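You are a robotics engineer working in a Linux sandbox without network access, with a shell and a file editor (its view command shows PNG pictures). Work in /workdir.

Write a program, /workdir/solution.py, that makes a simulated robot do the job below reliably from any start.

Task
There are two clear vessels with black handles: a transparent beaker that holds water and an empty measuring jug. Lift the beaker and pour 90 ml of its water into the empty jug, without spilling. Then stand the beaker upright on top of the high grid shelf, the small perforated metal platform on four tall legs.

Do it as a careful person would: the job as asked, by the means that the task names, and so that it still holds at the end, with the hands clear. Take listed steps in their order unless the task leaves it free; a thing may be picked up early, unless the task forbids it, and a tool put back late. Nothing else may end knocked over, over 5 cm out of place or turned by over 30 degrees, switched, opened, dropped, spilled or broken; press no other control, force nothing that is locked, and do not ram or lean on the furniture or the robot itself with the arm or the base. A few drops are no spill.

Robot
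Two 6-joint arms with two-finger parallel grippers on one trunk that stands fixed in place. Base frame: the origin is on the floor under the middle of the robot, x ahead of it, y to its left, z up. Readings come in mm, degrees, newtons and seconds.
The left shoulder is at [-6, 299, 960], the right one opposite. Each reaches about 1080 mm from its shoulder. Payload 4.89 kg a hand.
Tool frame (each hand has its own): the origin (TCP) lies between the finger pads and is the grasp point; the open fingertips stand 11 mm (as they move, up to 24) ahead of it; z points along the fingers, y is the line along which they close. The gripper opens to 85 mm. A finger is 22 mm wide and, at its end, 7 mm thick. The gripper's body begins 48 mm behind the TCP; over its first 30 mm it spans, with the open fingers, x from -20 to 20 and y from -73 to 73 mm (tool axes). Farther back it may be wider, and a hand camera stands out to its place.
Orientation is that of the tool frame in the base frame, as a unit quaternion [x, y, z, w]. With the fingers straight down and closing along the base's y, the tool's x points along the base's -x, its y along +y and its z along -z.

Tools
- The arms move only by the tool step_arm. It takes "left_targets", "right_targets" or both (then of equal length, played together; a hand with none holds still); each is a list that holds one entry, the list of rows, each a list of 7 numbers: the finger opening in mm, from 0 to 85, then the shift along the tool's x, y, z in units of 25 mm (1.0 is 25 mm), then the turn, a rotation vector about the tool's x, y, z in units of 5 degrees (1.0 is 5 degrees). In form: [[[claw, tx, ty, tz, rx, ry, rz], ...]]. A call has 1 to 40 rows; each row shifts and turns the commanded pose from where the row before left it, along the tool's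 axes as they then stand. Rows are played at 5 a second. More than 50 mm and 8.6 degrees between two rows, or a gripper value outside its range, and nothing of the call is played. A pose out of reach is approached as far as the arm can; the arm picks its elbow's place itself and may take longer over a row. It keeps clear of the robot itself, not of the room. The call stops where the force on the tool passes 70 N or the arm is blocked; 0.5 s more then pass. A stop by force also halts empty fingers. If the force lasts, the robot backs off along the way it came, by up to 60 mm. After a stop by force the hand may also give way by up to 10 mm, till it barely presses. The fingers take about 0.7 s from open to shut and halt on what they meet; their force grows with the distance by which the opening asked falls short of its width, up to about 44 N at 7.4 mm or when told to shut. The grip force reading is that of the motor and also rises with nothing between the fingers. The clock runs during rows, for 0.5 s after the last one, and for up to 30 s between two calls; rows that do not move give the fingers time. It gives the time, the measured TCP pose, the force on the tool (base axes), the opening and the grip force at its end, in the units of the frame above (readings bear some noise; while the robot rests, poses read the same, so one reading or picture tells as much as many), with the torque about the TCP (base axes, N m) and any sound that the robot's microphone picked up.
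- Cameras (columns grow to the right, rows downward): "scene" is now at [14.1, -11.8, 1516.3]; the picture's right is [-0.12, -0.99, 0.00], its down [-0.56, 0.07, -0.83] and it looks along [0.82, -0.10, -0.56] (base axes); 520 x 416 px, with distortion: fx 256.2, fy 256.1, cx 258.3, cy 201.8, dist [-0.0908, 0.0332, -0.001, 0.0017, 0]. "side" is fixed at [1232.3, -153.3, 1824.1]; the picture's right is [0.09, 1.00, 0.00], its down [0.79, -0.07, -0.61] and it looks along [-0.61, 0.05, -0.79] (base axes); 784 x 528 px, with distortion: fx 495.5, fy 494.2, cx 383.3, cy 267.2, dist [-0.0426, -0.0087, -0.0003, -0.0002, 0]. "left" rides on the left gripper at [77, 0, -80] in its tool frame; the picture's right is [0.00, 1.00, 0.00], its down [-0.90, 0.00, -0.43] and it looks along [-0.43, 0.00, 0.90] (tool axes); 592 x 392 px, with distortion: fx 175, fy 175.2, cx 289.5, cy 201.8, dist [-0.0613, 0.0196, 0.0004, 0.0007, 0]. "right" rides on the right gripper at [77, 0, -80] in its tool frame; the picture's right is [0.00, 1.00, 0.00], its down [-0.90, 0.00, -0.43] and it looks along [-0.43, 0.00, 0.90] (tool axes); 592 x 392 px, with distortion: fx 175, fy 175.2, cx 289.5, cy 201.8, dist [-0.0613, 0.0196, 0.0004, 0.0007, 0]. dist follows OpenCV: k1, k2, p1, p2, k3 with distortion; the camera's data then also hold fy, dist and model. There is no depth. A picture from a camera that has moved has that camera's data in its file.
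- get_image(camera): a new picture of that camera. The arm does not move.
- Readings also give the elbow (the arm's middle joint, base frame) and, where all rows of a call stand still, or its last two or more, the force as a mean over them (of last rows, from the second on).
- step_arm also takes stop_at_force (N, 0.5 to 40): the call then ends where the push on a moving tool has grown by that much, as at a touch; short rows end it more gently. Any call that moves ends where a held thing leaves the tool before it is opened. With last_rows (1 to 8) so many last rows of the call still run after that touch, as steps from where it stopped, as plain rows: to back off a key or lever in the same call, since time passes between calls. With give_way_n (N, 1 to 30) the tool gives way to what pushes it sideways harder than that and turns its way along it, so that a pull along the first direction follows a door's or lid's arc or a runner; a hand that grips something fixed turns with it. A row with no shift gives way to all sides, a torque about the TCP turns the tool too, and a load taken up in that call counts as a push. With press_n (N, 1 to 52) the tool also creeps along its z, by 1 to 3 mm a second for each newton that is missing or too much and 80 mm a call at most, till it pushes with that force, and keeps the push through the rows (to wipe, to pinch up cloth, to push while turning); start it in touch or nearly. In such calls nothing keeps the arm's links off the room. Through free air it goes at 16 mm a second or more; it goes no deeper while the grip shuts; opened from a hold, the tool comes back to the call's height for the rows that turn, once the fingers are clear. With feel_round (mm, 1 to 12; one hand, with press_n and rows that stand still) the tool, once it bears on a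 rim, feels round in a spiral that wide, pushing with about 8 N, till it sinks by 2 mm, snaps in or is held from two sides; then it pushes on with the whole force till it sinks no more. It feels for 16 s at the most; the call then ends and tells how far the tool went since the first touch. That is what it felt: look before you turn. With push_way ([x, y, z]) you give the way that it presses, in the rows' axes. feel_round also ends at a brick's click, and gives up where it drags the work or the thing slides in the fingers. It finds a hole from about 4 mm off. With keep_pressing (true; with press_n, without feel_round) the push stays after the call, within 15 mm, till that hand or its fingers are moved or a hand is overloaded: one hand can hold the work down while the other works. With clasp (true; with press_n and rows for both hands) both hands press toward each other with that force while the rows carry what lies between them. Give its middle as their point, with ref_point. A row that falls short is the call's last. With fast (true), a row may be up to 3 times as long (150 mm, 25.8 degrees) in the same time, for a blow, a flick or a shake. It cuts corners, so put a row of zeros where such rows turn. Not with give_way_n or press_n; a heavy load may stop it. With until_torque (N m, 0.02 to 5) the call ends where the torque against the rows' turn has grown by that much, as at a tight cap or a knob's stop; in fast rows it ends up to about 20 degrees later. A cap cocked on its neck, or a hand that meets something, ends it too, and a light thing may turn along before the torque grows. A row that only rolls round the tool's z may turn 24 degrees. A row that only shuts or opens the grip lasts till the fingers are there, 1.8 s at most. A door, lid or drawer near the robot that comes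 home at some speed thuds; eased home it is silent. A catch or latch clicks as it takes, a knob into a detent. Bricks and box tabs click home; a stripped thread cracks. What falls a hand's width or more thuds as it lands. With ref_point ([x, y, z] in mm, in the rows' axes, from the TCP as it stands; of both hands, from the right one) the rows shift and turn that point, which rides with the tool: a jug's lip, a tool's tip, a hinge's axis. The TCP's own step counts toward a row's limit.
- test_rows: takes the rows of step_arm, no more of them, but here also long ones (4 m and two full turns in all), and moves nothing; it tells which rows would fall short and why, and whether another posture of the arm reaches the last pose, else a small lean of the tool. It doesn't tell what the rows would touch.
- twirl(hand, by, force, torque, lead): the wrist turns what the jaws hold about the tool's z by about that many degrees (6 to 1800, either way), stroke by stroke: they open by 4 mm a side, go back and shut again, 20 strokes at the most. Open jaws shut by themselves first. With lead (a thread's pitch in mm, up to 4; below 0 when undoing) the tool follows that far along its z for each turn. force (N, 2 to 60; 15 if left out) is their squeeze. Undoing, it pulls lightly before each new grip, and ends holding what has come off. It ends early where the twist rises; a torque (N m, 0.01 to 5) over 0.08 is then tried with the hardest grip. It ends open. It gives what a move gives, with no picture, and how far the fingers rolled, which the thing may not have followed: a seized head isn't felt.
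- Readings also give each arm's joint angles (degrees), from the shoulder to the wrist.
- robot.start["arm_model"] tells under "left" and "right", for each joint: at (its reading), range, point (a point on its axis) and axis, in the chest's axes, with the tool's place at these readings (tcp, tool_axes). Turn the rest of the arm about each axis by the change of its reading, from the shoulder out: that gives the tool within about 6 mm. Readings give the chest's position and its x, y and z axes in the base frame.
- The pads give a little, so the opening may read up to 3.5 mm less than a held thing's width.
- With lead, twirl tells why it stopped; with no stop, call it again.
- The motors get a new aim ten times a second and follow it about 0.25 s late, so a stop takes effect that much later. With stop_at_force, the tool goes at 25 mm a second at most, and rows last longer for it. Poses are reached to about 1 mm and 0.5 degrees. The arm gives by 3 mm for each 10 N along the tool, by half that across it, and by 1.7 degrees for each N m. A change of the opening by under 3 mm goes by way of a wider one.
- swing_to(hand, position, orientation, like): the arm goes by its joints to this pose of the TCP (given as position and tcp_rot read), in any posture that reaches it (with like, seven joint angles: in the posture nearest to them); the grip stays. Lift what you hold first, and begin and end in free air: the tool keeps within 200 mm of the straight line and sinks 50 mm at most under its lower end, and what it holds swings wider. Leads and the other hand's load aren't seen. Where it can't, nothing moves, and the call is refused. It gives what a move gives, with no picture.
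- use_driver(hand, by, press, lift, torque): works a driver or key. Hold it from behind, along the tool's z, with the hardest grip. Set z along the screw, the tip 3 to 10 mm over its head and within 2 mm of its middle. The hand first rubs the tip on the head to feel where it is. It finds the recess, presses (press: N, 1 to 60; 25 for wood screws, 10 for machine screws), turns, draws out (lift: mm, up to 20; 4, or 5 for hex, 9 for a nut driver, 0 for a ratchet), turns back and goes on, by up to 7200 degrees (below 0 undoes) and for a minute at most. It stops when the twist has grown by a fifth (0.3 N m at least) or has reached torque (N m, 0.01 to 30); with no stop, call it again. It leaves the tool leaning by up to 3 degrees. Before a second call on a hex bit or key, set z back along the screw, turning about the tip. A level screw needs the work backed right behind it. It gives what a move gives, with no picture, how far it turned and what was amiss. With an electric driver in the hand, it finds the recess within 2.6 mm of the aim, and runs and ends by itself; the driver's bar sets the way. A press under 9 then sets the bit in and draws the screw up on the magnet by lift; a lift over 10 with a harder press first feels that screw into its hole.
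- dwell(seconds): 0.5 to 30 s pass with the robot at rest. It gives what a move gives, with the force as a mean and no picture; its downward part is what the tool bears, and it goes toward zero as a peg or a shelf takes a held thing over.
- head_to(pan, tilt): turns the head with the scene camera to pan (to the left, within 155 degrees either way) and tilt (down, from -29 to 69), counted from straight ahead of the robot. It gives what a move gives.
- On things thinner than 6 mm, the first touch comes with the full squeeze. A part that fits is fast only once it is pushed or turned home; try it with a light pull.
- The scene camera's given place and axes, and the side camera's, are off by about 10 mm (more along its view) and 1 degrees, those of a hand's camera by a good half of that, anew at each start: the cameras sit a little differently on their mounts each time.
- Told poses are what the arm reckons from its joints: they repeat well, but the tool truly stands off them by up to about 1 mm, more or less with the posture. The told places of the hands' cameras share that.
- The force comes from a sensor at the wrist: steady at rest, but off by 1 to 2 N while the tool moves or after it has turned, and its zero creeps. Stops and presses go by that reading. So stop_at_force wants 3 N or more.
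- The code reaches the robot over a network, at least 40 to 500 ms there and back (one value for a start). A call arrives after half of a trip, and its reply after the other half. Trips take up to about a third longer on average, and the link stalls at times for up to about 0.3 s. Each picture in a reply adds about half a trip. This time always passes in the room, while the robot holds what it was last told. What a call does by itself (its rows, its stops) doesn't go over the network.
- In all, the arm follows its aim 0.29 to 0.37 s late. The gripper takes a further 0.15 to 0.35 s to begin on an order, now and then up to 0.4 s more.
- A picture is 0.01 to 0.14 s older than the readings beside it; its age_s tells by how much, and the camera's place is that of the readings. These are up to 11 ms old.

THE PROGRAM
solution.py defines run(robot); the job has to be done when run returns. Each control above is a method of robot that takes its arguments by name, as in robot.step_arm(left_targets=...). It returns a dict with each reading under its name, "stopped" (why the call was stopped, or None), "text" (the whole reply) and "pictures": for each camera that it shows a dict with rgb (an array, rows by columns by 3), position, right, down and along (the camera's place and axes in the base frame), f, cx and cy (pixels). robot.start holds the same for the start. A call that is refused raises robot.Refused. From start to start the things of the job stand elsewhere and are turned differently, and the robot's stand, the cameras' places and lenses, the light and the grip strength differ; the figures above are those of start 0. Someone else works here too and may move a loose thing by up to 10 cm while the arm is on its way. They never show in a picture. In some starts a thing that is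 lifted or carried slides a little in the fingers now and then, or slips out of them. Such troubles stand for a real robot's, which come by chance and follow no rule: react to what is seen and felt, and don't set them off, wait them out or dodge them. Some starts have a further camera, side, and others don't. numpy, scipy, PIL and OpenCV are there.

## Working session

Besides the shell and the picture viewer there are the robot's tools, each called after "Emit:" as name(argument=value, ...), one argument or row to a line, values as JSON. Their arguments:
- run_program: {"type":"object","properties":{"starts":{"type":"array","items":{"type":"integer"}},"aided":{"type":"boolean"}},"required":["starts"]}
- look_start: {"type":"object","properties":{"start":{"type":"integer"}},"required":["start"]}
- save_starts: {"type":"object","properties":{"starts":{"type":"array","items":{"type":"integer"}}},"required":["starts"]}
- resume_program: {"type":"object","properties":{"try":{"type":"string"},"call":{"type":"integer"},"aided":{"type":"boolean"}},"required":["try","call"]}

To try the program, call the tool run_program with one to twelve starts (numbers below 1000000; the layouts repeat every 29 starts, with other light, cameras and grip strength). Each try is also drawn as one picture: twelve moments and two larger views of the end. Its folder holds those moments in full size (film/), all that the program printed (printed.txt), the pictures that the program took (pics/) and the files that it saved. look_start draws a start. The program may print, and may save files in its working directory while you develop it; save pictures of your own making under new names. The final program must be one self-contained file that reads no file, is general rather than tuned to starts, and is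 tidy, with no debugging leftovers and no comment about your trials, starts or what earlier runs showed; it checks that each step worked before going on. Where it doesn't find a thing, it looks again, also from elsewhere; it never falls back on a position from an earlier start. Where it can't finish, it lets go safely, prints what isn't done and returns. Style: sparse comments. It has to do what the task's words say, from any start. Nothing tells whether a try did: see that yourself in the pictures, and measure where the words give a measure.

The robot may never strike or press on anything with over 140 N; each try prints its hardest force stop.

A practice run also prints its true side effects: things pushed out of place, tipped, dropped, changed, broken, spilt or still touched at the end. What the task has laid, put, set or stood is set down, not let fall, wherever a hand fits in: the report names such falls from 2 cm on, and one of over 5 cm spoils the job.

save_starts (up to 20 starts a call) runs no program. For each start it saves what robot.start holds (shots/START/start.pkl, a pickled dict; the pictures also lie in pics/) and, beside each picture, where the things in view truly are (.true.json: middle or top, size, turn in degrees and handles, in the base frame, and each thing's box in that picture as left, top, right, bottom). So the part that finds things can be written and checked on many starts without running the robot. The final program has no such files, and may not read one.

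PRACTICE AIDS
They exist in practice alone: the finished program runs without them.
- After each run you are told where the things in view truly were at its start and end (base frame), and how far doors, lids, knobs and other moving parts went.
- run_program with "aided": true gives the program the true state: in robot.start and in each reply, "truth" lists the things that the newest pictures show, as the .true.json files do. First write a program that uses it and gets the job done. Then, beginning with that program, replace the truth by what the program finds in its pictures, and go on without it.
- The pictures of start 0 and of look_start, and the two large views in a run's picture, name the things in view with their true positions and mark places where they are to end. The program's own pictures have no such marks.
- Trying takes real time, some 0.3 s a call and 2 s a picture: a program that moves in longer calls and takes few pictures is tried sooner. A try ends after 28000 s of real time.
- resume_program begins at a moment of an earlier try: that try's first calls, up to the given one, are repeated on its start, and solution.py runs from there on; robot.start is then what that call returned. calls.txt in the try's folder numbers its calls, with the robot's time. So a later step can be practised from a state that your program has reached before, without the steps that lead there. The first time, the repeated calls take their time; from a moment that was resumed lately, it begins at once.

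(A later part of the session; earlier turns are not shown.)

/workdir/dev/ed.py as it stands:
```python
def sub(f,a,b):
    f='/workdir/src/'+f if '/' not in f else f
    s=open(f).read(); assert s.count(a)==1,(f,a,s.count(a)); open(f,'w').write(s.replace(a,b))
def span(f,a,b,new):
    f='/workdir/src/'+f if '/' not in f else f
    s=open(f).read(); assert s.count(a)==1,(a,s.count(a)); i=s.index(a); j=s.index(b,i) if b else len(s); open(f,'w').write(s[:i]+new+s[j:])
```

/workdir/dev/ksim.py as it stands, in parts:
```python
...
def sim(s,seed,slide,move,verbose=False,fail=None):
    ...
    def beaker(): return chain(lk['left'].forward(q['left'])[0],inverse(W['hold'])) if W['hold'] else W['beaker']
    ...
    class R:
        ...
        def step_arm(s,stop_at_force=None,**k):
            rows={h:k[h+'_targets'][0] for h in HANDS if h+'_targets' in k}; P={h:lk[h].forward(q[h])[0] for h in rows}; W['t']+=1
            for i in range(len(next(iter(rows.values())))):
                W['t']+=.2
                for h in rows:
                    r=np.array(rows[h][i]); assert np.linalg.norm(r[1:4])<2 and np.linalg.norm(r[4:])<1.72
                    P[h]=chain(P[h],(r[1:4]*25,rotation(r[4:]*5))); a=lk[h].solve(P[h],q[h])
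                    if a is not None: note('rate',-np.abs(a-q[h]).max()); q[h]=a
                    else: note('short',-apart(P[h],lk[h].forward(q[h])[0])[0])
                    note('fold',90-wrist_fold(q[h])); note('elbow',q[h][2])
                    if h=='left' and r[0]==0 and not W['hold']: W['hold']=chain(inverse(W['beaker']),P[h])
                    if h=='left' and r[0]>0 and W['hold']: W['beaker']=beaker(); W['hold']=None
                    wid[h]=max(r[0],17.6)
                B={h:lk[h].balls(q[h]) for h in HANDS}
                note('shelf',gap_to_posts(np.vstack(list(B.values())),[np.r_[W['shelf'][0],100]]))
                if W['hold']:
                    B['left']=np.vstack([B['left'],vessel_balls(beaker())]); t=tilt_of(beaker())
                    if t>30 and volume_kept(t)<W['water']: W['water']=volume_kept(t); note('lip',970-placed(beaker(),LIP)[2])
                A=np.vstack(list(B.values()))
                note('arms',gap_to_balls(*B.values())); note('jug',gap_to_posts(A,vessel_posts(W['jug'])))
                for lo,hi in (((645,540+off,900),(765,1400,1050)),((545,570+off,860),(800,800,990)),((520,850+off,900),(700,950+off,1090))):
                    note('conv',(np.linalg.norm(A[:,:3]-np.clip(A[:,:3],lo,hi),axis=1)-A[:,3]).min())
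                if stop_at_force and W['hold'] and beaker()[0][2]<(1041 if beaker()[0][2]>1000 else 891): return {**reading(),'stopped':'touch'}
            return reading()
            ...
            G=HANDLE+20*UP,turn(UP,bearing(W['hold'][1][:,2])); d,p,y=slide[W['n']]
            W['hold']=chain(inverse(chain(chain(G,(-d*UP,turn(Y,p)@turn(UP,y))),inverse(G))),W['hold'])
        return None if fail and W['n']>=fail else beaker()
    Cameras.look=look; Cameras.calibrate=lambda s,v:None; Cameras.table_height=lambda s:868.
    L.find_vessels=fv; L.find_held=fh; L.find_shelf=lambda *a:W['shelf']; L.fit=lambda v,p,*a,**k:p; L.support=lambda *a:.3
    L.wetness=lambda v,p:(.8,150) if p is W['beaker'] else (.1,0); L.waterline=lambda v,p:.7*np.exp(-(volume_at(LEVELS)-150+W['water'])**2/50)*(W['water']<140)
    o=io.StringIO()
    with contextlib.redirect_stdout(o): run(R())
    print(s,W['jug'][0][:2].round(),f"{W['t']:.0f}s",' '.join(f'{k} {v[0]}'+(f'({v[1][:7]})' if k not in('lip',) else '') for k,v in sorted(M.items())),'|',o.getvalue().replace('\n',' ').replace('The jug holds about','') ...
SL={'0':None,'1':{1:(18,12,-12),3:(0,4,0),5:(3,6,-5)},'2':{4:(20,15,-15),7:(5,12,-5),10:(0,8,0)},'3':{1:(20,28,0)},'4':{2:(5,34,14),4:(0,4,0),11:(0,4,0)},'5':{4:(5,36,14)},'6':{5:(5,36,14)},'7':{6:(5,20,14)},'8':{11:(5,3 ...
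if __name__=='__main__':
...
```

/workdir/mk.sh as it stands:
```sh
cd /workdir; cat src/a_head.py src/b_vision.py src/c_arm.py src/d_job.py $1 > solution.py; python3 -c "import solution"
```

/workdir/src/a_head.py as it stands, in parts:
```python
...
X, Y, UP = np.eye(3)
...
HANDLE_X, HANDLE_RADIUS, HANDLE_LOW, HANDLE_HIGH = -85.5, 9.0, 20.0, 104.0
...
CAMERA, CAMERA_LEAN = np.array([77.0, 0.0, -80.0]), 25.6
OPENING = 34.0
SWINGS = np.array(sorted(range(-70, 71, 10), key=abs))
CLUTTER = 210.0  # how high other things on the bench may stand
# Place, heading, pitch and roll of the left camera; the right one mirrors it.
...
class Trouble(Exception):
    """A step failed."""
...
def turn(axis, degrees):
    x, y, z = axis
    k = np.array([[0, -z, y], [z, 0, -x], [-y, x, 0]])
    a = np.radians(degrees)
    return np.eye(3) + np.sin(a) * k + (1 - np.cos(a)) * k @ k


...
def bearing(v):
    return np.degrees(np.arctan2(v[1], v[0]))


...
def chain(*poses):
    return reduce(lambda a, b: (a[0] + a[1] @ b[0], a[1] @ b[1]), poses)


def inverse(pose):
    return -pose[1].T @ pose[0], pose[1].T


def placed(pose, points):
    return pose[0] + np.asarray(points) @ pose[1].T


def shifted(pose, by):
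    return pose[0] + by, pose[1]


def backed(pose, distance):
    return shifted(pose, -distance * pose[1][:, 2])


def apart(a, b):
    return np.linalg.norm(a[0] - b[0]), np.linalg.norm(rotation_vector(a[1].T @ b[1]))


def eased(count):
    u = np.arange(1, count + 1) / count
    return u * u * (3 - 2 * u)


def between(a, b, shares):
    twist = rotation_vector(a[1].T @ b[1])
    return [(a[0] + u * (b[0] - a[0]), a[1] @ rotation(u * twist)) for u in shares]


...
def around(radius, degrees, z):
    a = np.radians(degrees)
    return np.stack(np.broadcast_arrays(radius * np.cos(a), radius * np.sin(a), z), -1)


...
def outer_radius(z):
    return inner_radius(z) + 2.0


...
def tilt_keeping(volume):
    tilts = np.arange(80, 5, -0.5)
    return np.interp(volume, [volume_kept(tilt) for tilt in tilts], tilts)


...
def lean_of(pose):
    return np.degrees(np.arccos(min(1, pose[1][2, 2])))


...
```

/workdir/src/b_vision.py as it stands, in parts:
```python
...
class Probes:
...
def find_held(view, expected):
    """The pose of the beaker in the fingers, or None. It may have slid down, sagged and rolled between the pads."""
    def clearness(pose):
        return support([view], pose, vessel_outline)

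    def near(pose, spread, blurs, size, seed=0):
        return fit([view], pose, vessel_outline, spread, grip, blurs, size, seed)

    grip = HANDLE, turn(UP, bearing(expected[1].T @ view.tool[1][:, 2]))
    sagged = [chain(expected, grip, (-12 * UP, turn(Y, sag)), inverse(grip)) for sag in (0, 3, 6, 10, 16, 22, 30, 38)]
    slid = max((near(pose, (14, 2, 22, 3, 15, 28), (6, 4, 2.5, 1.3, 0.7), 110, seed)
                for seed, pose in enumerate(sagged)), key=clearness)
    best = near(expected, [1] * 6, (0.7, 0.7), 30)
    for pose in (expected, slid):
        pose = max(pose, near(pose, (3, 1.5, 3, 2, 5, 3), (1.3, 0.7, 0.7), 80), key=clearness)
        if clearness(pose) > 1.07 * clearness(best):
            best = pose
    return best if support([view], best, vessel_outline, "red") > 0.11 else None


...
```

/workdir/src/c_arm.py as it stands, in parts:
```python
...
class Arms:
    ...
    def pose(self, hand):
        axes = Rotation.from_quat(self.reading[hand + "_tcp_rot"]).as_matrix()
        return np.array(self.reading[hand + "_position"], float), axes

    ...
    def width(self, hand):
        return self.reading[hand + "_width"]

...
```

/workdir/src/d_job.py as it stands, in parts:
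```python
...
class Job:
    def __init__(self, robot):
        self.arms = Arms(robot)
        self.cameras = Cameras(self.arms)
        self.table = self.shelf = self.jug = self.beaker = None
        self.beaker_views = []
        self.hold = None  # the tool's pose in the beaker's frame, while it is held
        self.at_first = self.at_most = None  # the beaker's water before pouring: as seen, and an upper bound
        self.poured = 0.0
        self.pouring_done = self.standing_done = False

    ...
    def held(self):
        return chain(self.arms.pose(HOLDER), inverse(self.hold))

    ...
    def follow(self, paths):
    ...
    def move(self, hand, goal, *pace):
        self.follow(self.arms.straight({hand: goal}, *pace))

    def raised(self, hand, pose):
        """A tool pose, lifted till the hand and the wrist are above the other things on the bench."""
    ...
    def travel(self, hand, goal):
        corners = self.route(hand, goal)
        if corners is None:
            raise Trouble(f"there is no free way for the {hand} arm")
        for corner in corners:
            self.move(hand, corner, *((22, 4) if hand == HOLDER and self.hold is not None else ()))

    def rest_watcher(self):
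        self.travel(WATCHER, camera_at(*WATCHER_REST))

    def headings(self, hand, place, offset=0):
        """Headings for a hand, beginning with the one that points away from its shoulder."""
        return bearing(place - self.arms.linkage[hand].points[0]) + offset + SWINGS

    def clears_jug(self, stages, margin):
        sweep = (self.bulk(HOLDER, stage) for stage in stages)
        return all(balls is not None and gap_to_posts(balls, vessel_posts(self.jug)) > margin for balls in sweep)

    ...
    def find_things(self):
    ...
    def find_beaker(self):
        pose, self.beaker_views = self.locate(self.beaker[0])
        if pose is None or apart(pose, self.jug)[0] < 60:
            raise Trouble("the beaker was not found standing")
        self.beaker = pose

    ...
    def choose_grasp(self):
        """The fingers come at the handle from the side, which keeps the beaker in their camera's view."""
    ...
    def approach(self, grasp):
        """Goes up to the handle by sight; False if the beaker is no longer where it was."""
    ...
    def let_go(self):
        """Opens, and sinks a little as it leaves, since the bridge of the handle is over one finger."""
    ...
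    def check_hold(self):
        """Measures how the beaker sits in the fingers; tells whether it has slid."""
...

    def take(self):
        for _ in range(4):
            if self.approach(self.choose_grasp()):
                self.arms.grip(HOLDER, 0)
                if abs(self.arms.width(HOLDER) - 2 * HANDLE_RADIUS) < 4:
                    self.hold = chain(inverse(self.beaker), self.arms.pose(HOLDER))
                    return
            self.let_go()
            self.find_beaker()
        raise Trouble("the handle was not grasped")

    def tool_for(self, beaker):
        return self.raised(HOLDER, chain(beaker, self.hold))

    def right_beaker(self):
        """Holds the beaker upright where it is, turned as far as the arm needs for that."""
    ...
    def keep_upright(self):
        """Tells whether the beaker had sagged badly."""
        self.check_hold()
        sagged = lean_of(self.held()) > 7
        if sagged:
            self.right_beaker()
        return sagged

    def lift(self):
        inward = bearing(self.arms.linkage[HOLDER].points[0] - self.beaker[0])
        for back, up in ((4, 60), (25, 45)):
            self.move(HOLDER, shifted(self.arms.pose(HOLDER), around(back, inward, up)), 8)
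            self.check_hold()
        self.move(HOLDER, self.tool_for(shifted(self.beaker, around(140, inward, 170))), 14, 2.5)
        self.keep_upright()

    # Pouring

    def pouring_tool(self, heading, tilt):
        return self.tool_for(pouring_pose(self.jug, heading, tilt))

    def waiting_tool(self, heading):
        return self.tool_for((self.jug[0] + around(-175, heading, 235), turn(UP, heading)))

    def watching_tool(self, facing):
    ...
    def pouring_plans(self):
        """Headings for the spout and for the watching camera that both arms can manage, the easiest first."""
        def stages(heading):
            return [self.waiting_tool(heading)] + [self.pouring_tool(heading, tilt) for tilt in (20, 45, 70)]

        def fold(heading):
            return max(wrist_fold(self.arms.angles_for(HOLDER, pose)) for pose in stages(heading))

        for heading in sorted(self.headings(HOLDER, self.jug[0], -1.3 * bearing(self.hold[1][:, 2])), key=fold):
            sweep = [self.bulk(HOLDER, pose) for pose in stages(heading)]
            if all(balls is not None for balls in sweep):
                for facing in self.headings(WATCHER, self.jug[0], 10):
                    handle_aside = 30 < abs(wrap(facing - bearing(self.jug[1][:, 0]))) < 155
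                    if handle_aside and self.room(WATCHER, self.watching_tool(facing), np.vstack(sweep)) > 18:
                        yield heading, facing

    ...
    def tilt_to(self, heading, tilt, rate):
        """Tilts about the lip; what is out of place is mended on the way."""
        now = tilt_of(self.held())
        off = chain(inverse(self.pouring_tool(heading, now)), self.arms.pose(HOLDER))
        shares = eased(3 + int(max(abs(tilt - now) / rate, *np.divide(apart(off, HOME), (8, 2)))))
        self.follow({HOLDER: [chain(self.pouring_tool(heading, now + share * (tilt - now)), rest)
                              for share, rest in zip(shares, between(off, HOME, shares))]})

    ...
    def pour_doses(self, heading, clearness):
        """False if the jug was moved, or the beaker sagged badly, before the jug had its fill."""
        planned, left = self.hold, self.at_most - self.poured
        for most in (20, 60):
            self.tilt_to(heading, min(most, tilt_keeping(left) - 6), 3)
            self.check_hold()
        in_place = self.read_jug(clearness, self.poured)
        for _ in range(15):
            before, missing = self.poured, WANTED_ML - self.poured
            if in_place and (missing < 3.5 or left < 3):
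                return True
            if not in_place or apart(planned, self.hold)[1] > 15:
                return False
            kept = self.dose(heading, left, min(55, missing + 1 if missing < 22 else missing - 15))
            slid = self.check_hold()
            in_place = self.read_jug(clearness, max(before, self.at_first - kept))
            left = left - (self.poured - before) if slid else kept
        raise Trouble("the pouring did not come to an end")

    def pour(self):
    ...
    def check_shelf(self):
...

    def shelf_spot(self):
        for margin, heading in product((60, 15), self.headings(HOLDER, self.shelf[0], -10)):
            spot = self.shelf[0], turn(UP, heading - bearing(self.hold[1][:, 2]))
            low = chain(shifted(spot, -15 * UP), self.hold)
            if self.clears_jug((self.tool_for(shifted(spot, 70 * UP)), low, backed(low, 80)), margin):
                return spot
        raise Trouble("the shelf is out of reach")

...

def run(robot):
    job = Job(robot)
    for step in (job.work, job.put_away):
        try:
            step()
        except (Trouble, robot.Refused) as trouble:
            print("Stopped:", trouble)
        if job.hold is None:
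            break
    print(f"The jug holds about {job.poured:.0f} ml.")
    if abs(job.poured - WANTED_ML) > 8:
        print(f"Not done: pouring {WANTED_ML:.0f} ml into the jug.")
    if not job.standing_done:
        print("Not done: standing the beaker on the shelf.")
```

View /workdir/dev/m.png

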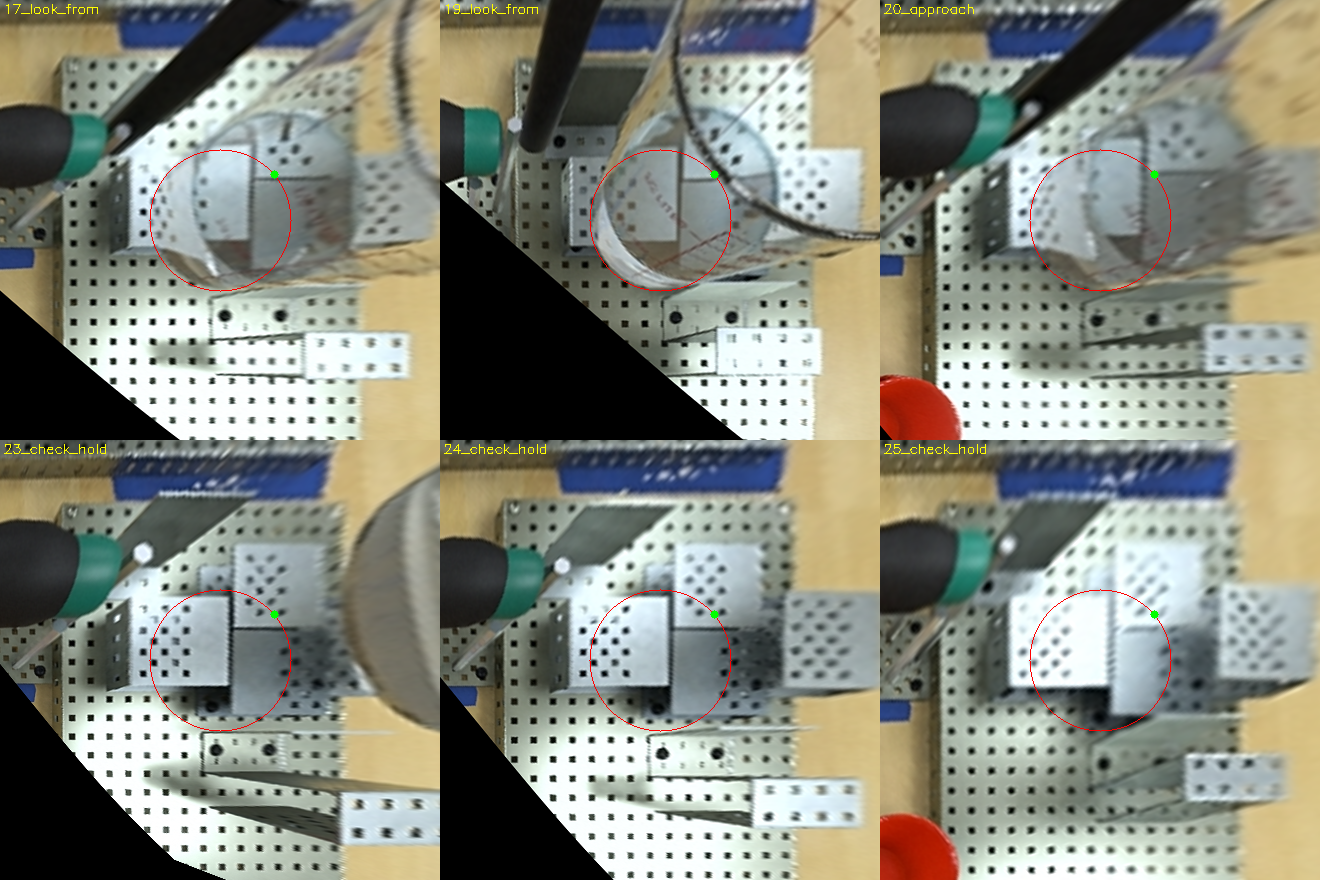

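```bash
cd /workdir && cp -r src src_v2 && cd dev && python3 - <<'E'
from ed import *
F='d_job.py'
sub('a_head.py','def apart(a, b):','''def rocked(pose, frame, degrees):
    """A pose turned about the y axis of a frame that is fixed to it."""
    return chain(pose, frame, (np.zeros(3), turn(Y, degrees)), inverse(frame))


def heading_of(tool):
    return bearing(tool[1][:, 2])


def pitch_of(tool):
    return -np.degrees(np.arcsin(tool[1][2, 2]))


def apart(a, b):''')
sub('b_vision.py','''    sagged = [chain(expected, grip, (-12 * UP, turn(Y, sag)), inverse(grip)) for sag in (0, 3, 6, 10, 16, 22, 30, 38)]
    slid = max((near(pose, (14, 2, 22, 3, 15, 28), (6, 4, 2.5, 1.3, 0.7), 110, seed)
''','''    lower = shifted(expected, -12 * expected[1][:, 2])
    sagged = [rocked(lower, grip, sag) for sag in (0, 3, 6, 10, 16, 24, 32, 39, 46)]
    slid = max((near(pose, (16, 2, 22, 3, 15, 32), (6, 4, 2.5, 1.3, 0.7), 110, seed)
''')
span(F,'    def take(self):','    def tool_for(','''    def take(self):
        for _ in range(4):
            if self.approach(self.choose_grasp()):
                self.arms.grip(HOLDER, 0)
                if abs(self.arms.width(HOLDER) - 2 * HANDLE_RADIUS) < 4:
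                    self.grasp = self.hold = chain(inverse(self.beaker), self.arms.pose(HOLDER))
                    return
            self.let_go()
            self.find_beaker()
        raise Trouble("the handle was not grasped")

''')
sub(F,"        self.hold = None  # the tool's pose in the beaker's frame, while it is held","        self.grasp = self.hold = None  # the tool's pose in the held beaker's frame: as it was taken, and now")
span(F,'    def lift(self):','    # Pouring','''    def lift(self, choosy):
        """False if the beaker sags so far in the fingers that it had better be put back."""
        inward = bearing(self.arms.linkage[HOLDER].points[0] - self.beaker[0])
        start = self.arms.pose(HOLDER)
        for back, up in ((4, 60), (30, 110), (140, 190)):
            self.move(HOLDER, shifted(start, around(back, inward, up)), 8 + back / 20)
            self.check_hold()
            if choosy and np.greater(apart(self.grasp, self.hold), (12, 16)).any() and self.former_spot():
                return False
        if lean_of(self.held()) > 7:
            self.right_beaker()
        return True

    def pick_up(self):
        for choosy in (True, True, True, False):
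            self.take()
            if self.lift(choosy):
                return
            self.set_down(self.former_spot(), pitch_of(self.grasp))
            self.find_beaker()

''')
span(F,'    def shelf_spot(self):','def run(robot)','''    def landing(self, spot, pitch, share=1.0):
        """The beaker at a spot, leaning on the far edge of its base if the hand would else be flatter than pitch."""
        edge = around(outer_radius(0), heading_of(self.hold), 0), turn(UP, heading_of(self.hold))
        return rocked(spot, edge, share * np.clip(pitch - pitch_of(self.hold), 0, 25))

    def spot_at(self, place, headings, pitch):
        """An upright pose at a place to which the arm can bring the beaker, or None."""
        for margin, heading in product((50, 10), headings):
            spot = place, turn(UP, heading - heading_of(self.hold))
            tool = chain(self.landing(spot, pitch), self.hold)
            if self.clears_jug((self.raised(HOLDER, shifted(tool, 60 * UP)), tool, backed(tool, 80)), margin):
                return spot
        return None

    def former_spot(self):
        return self.spot_at(self.beaker[0], heading_of(chain(self.beaker, self.grasp)) + SWINGS[:3], pitch_of(self.grasp))

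    def lower(self, landing):
        """Goes down slowly; tells whether the beaker came to bear."""
        below = chain(shifted(landing, -12 * UP), self.hold)
        down = between(self.arms.pose(HOLDER), below, np.linspace(0, 1, 32)[1:] ** 0.7)
        return self.arms.follow({HOLDER: down}, stop_at_force=4) is not None

    def rock_upright(self, spot, pitch):
        """Lets the landed beaker swivel in a light grip till it stands on its whole base."""
        swivel = pitch - pitch_of(self.hold)
        if swivel > 1:
            spot = shifted(spot, self.held()[0] - self.landing(spot, pitch)[0])
            grip = np.array([HANDLE_X, 0, self.hold[0][2]]), turn(UP, heading_of(self.hold))
            self.arms.grip(HOLDER, 2 * HANDLE_RADIUS - 1)
            self.arms.follow({HOLDER: [chain(rocked(self.landing(spot, pitch, 1 - share), grip, share * swivel), self.hold)
                                       for share in eased(4 + int(swivel * 0.7))]})

    def set_down(self, spot, pitch):
        self.travel(HOLDER, self.tool_for(shifted(self.landing(spot, pitch), 60 * UP)))
        for _ in range(4):
            self.check_hold()
            for _ in range(3):
                self.move(HOLDER, chain(shifted(self.landing(spot, pitch), 25 * UP), self.hold), 8, 2)
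                if not self.check_hold():
                    break
            landing = self.landing(spot, pitch)
            bearing_on = self.lower(landing)
            self.check_hold()
            if bearing_on and np.less(apart(self.held(), landing), (10, 7)).all():
                self.rock_upright(spot, pitch)
                self.beaker = spot
                return self.let_go()
            self.move(HOLDER, shifted(self.arms.pose(HOLDER), 30 * UP), 6)
        raise Trouble("the beaker could not be set down squarely")

    def shelf_spot(self):
        spot = self.spot_at(self.shelf[0], self.headings(HOLDER, self.shelf[0], -10), SHELF_PITCH)
        if spot is None:
            raise Trouble("the shelf is out of reach")
        return spot

    def work(self):
        self.find_things()
        for _ in range(4):
            try:
                self.pick_up()
                if not self.pouring_done:
                    self.pour()
                    self.check_shelf()
                self.keep_upright()
                self.set_down(self.shelf_spot(), SHELF_PITCH)
            except Dropped as trouble:
                print(trouble)
                self.let_go()
                self.rest_watcher()
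            self.find_beaker()
            if self.pouring_done and (np.abs(placed(inverse(self.shelf), self.beaker[0])) < (35, 35, 12)).all():
                self.standing_done = True
                return
        raise Trouble("the beaker kept slipping")

    # Giving up

    def put_away(self):
        self.right_beaker()
        self.rest_watcher()
        self.set_down(self.shelf_spot(), SHELF_PITCH)

    def put_away_by_touch(self):
        """Lets go only if the beaker bears on the shelf at a height at which it can't be leaning much."""
        spot = self.shelf_spot()
        self.travel(HOLDER, self.tool_for(shifted(spot, 60 * UP)))
        if self.lower(spot) and self.held()[0][2] < spot[0][2] + 18:
            self.let_go()


''')
sub(F,'for step in (job.work, job.put_away):','for step in (job.work, job.put_away, job.put_away_by_touch):')
sub('a_head.py','OPENING = 34.0\n','OPENING = 34.0\nSHELF_PITCH = 15.0\n')
sub(F,'''        for most in (20, 60):
            self.tilt_to(heading, min(most, tilt_keeping(left) - 6), 3)
            self.check_hold()
''','''        self.travel(HOLDER, self.pouring_tool(heading, min(20, tilt_keeping(left) - 6)))
        self.check_hold()
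        self.tilt_to(heading, tilt_keeping(left) - 6, 3)
        self.check_hold()
''')
sub(F,'-1.3 * bearing(self.hold[1][:, 2])','-1.3 * heading_of(self.hold)')
K='/workdir/dev/ksim.py'
sub(K,"if h=='left' and r[0]>0 and W['hold']: W['beaker']=beaker(); W['hold']=None","if h=='left' and r[0]>0 and W['hold']:\n                        b=beaker(); k=around(42.3,heading_of(W['hold']),0),turn(UP,heading_of(W['hold'])); W['beaker']=rocked(b,k,-lean_of(b)); W['hold']=None; W['puts']=W.get('puts',0)+1")
sub(K,"if stop_at_force and W['hold'] and beaker()[0][2]<","if stop_at_force and W['hold'] and beaker()[0][2]-42.3*np.sin(np.radians(lean_of(beaker())))<")
sub(K,'''f"{W['t']:.0f}s"''','''f"{W['t']:.0f}s puts {W.get('puts')}"''')
sub(K,"'9':{10:(20,25,-18)}","'9':{10:(20,25,-18)},'A':{2:(3,43,26)},'B':{3:(4,31,6)}")
E
python3 ksim.py 'range(0,29,2)' A 0 > k1.txt & python3 ksim.py 'range(1,29,2)' B 0 >k2.txt; wait; cat k1.txt k2.txt
```

```text
0 [718. 203.] 261s puts 1 arms 24(tilt_to) conv 94(set_up) elbow 11(lift) fold 29(set_up) jug 24(tilt_to) lip -42 rate -14(look_fr) shelf 39(rock_up) |  92 ml. 
2 [636. 292.] 257s puts 2 arms 55(right_b) conv 92(pour_do) elbow 29(look_fr) fold 42(look_fr) jug 24(tilt_to) lip -43 rate -13(survey) shelf 47(let_go) |  92 ml. 
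4 [716. 280.] 204s puts 1 arms 22(tilt_to) conv 120(set_up) elbow 30(survey) fold 44(set_up) jug 22(right_b) lip -42 rate -14(look_fr) shelf 39(rock_up) |  92 ml. 
6 [771. 221.] 202s puts 1 arms 42(tilt_to) conv 108(set_up) elbow 29(lift) fold 47(look_fr) jug 24(tilt_to) lip -42 rate -14(look_fr) shelf 39(rock_up) |  92 ml. 
8 [737. 232.] 203s puts 1 arms 22(tilt_to) conv 105(set_up) elbow 29(lift) fold 48(set_up) jug 17(right_b) lip -42 rate -14(look_fr) shelf 39(rock_up) |  92 ml. 
10 [624. 241.] 256s puts 2 arms 55(right_b) conv 89(pour_do) elbow 23(set_dow) fold 47(set_up) jug 18(lower) lip -42 rate -13(survey) shelf 47(let_go) |  92 ml. 
12 [750. 241.] 203s puts 1 arms 22(tilt_to) conv 104(set_up) elbow 29(lift) fold 48(set_up) jug 18(right_b) lip -45 rate -14(look_fr) shelf 39(rock_up) |  92 ml. 
14 [740. 260.] 204s puts 1 arms 22(tilt_to) conv 107(set_up) elbow 29(lift) fold 48(set_up) jug 24(tilt_to) lip -42 rate -14(look_fr) shelf 39(rock_up) |  92 ml. 
16 [666. 272.] 255s puts 2 arms 61(right_b) conv 100(pour_do) elbow 30(survey) fold 48(set_up) jug 15(rock_up) lip -62 rate -13(survey) shelf 47(let_go) |  92 ml. 
18 [698. 164.] 202s puts 1 arms 26(tilt_to) conv 98(set_up) elbow 12(lift) fold 51(right_b) jug 24(tilt_to) lip -42 rate -14(look_fr) shelf 39(rock_up) |  92 ml. 
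20 [748. 264.] 204s puts 1 arms 24(tilt_to) conv 106(set_up) elbow 29(lift) fold 48(set_up) jug 29(tilt_to) lip -54 rate -14(look_fr) shelf 39(rock_up) |  92 ml. 
22 [773. 235.] 203s puts 1 arms 26(tilt_to) conv 104(set_up) elbow 29(lift) fold 48(set_up) jug 26(right_b) lip -60 rate -14(look_fr) shelf 39(rock_up) |  92 ml. 
24 [789. 269.] 203s puts 1 arms 27(tilt_to) conv 107(set_up) elbow 30(survey) fold 44(set_up) jug 24(tilt_to) lip -42 rate -14(look_fr) shelf 39(rock_up) |  92 ml. 
26 [685. 222.] 203s puts 1 arms 25(tilt_to) conv 109(set_up) elbow 29(lift) fold 48(set_up) jug 24(tilt_to) lip -42 rate -14(look_fr) shelf 39(rock_up) |  92 ml. 
28 [592. 236.] 253s puts 2 arms 54(right_b) conv 121(tilt_to) elbow 10(set_up) fold 42(set_up) jug 24(tilt_to) lip -42 rate -13(survey) shelf 47(let_go) |  92 ml. 
1 [655. 300.] 259s puts 2 arms 56(right_b) conv 85(set_up) elbow 26(set_dow) fold 47(set_up) jug 26(right_b) lip -48 rate -13(survey) shelf 47(let_go) |  92 ml. 
3 [750. 274.] 203s puts 1 arms 39(tilt_to) conv 99(set_up) elbow 29(lift) fold 49(set_up) jug 24(tilt_to) lip -42 rate -14(look_fr) shelf 35(rock_up) |  92 ml. 
5 [696. 177.] 201s puts 1 arms 23(tilt_to) conv 88(set_up) elbow 11(lift) fold 51(set_up) jug 24(tilt_to) lip -42 rate -14(look_fr) shelf 35(rock_up) |  92 ml. 
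7 [703. 327.] 260s puts 2 arms 54(right_b) conv 63(set_up) elbow 26(set_dow) fold 50(set_up) jug 24(tilt_to) lip -42 rate -13(survey) shelf 47(let_go) |  92 ml. 
9 [745. 232.] 201s puts 1 arms 27(tilt_to) conv 101(set_up) elbow 29(lift) fold 49(set_up) jug 24(tilt_to) lip -42 rate -14(look_fr) shelf 35(rock_up) |  92 ml. 
11 [682. 146.] 199s puts 1 arms 45(tilt_to) conv 90(set_up) elbow 12(lift) fold 51(set_up) jug 24(tilt_to) lip -42 rate -14(look_fr) shelf 35(rock_up) |  92 ml. 
13 [788. 219.] 200s puts 1 arms 39(tilt_to) conv 97(set_up) elbow 29(lift) fold 49(set_up) jug 24(tilt_to) lip -42 rate -14(look_fr) shelf 35(rock_up) |  92 ml. 
15 [691. 158.] 200s puts 1 arms 44(tilt_to) conv 89(set_up) elbow 12(lift) fold 51(set_up) jug 24(tilt_to) lip -42 rate -14(look_fr) shelf 35(rock_up) |  92 ml. 
17 [604. 161.] 202s puts 1 arms 45(tilt_to) conv 107(set_up) elbow 12(lift) fold 48(set_up) jug 28(tilt_to) lip -50 rate -14(look_fr) shelf 35(rock_up) |  92 ml. 
19 [763. 231.] 201s puts 1 arms 45(tilt_to) conv 99(set_up) elbow 29(lift) fold 49(set_up) jug 28(tilt_to) lip -60 rate -14(look_fr) shelf 35(rock_up) |  92 ml. 
21 [719. 222.] 201s puts 1 arms 46(tilt_to) conv 103(set_up) elbow 29(lift) fold 49(set_up) jug 28(tilt_to) lip -59 rate -14(look_fr) shelf 35(rock_up) |  92 ml. 
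23 [764. 182.] 200s puts 1 arms 45(tilt_to) conv 82(set_up) elbow 12(lift) fold 52(right_b) jug 28(tilt_to) lip -60 rate -14(look_fr) shelf 35(rock_up) |  92 ml. 
25 [758. 223.] 200s puts 1 arms 40(tilt_to) conv 100(set_up) elbow 29(lift) fold 49(set_up) jug 24(tilt_to) lip -42 rate -14(look_fr) shelf 35(rock_up) |  92 ml. 
27 [724. 278.] 203s puts 1 arms 40(tilt_to) conv 101(set_up) elbow 29(lift) fold 49(set_up) jug 24(tilt_to) lip -42 rate -14(look_fr) shelf 35(rock_up) |  92 ml. 
```

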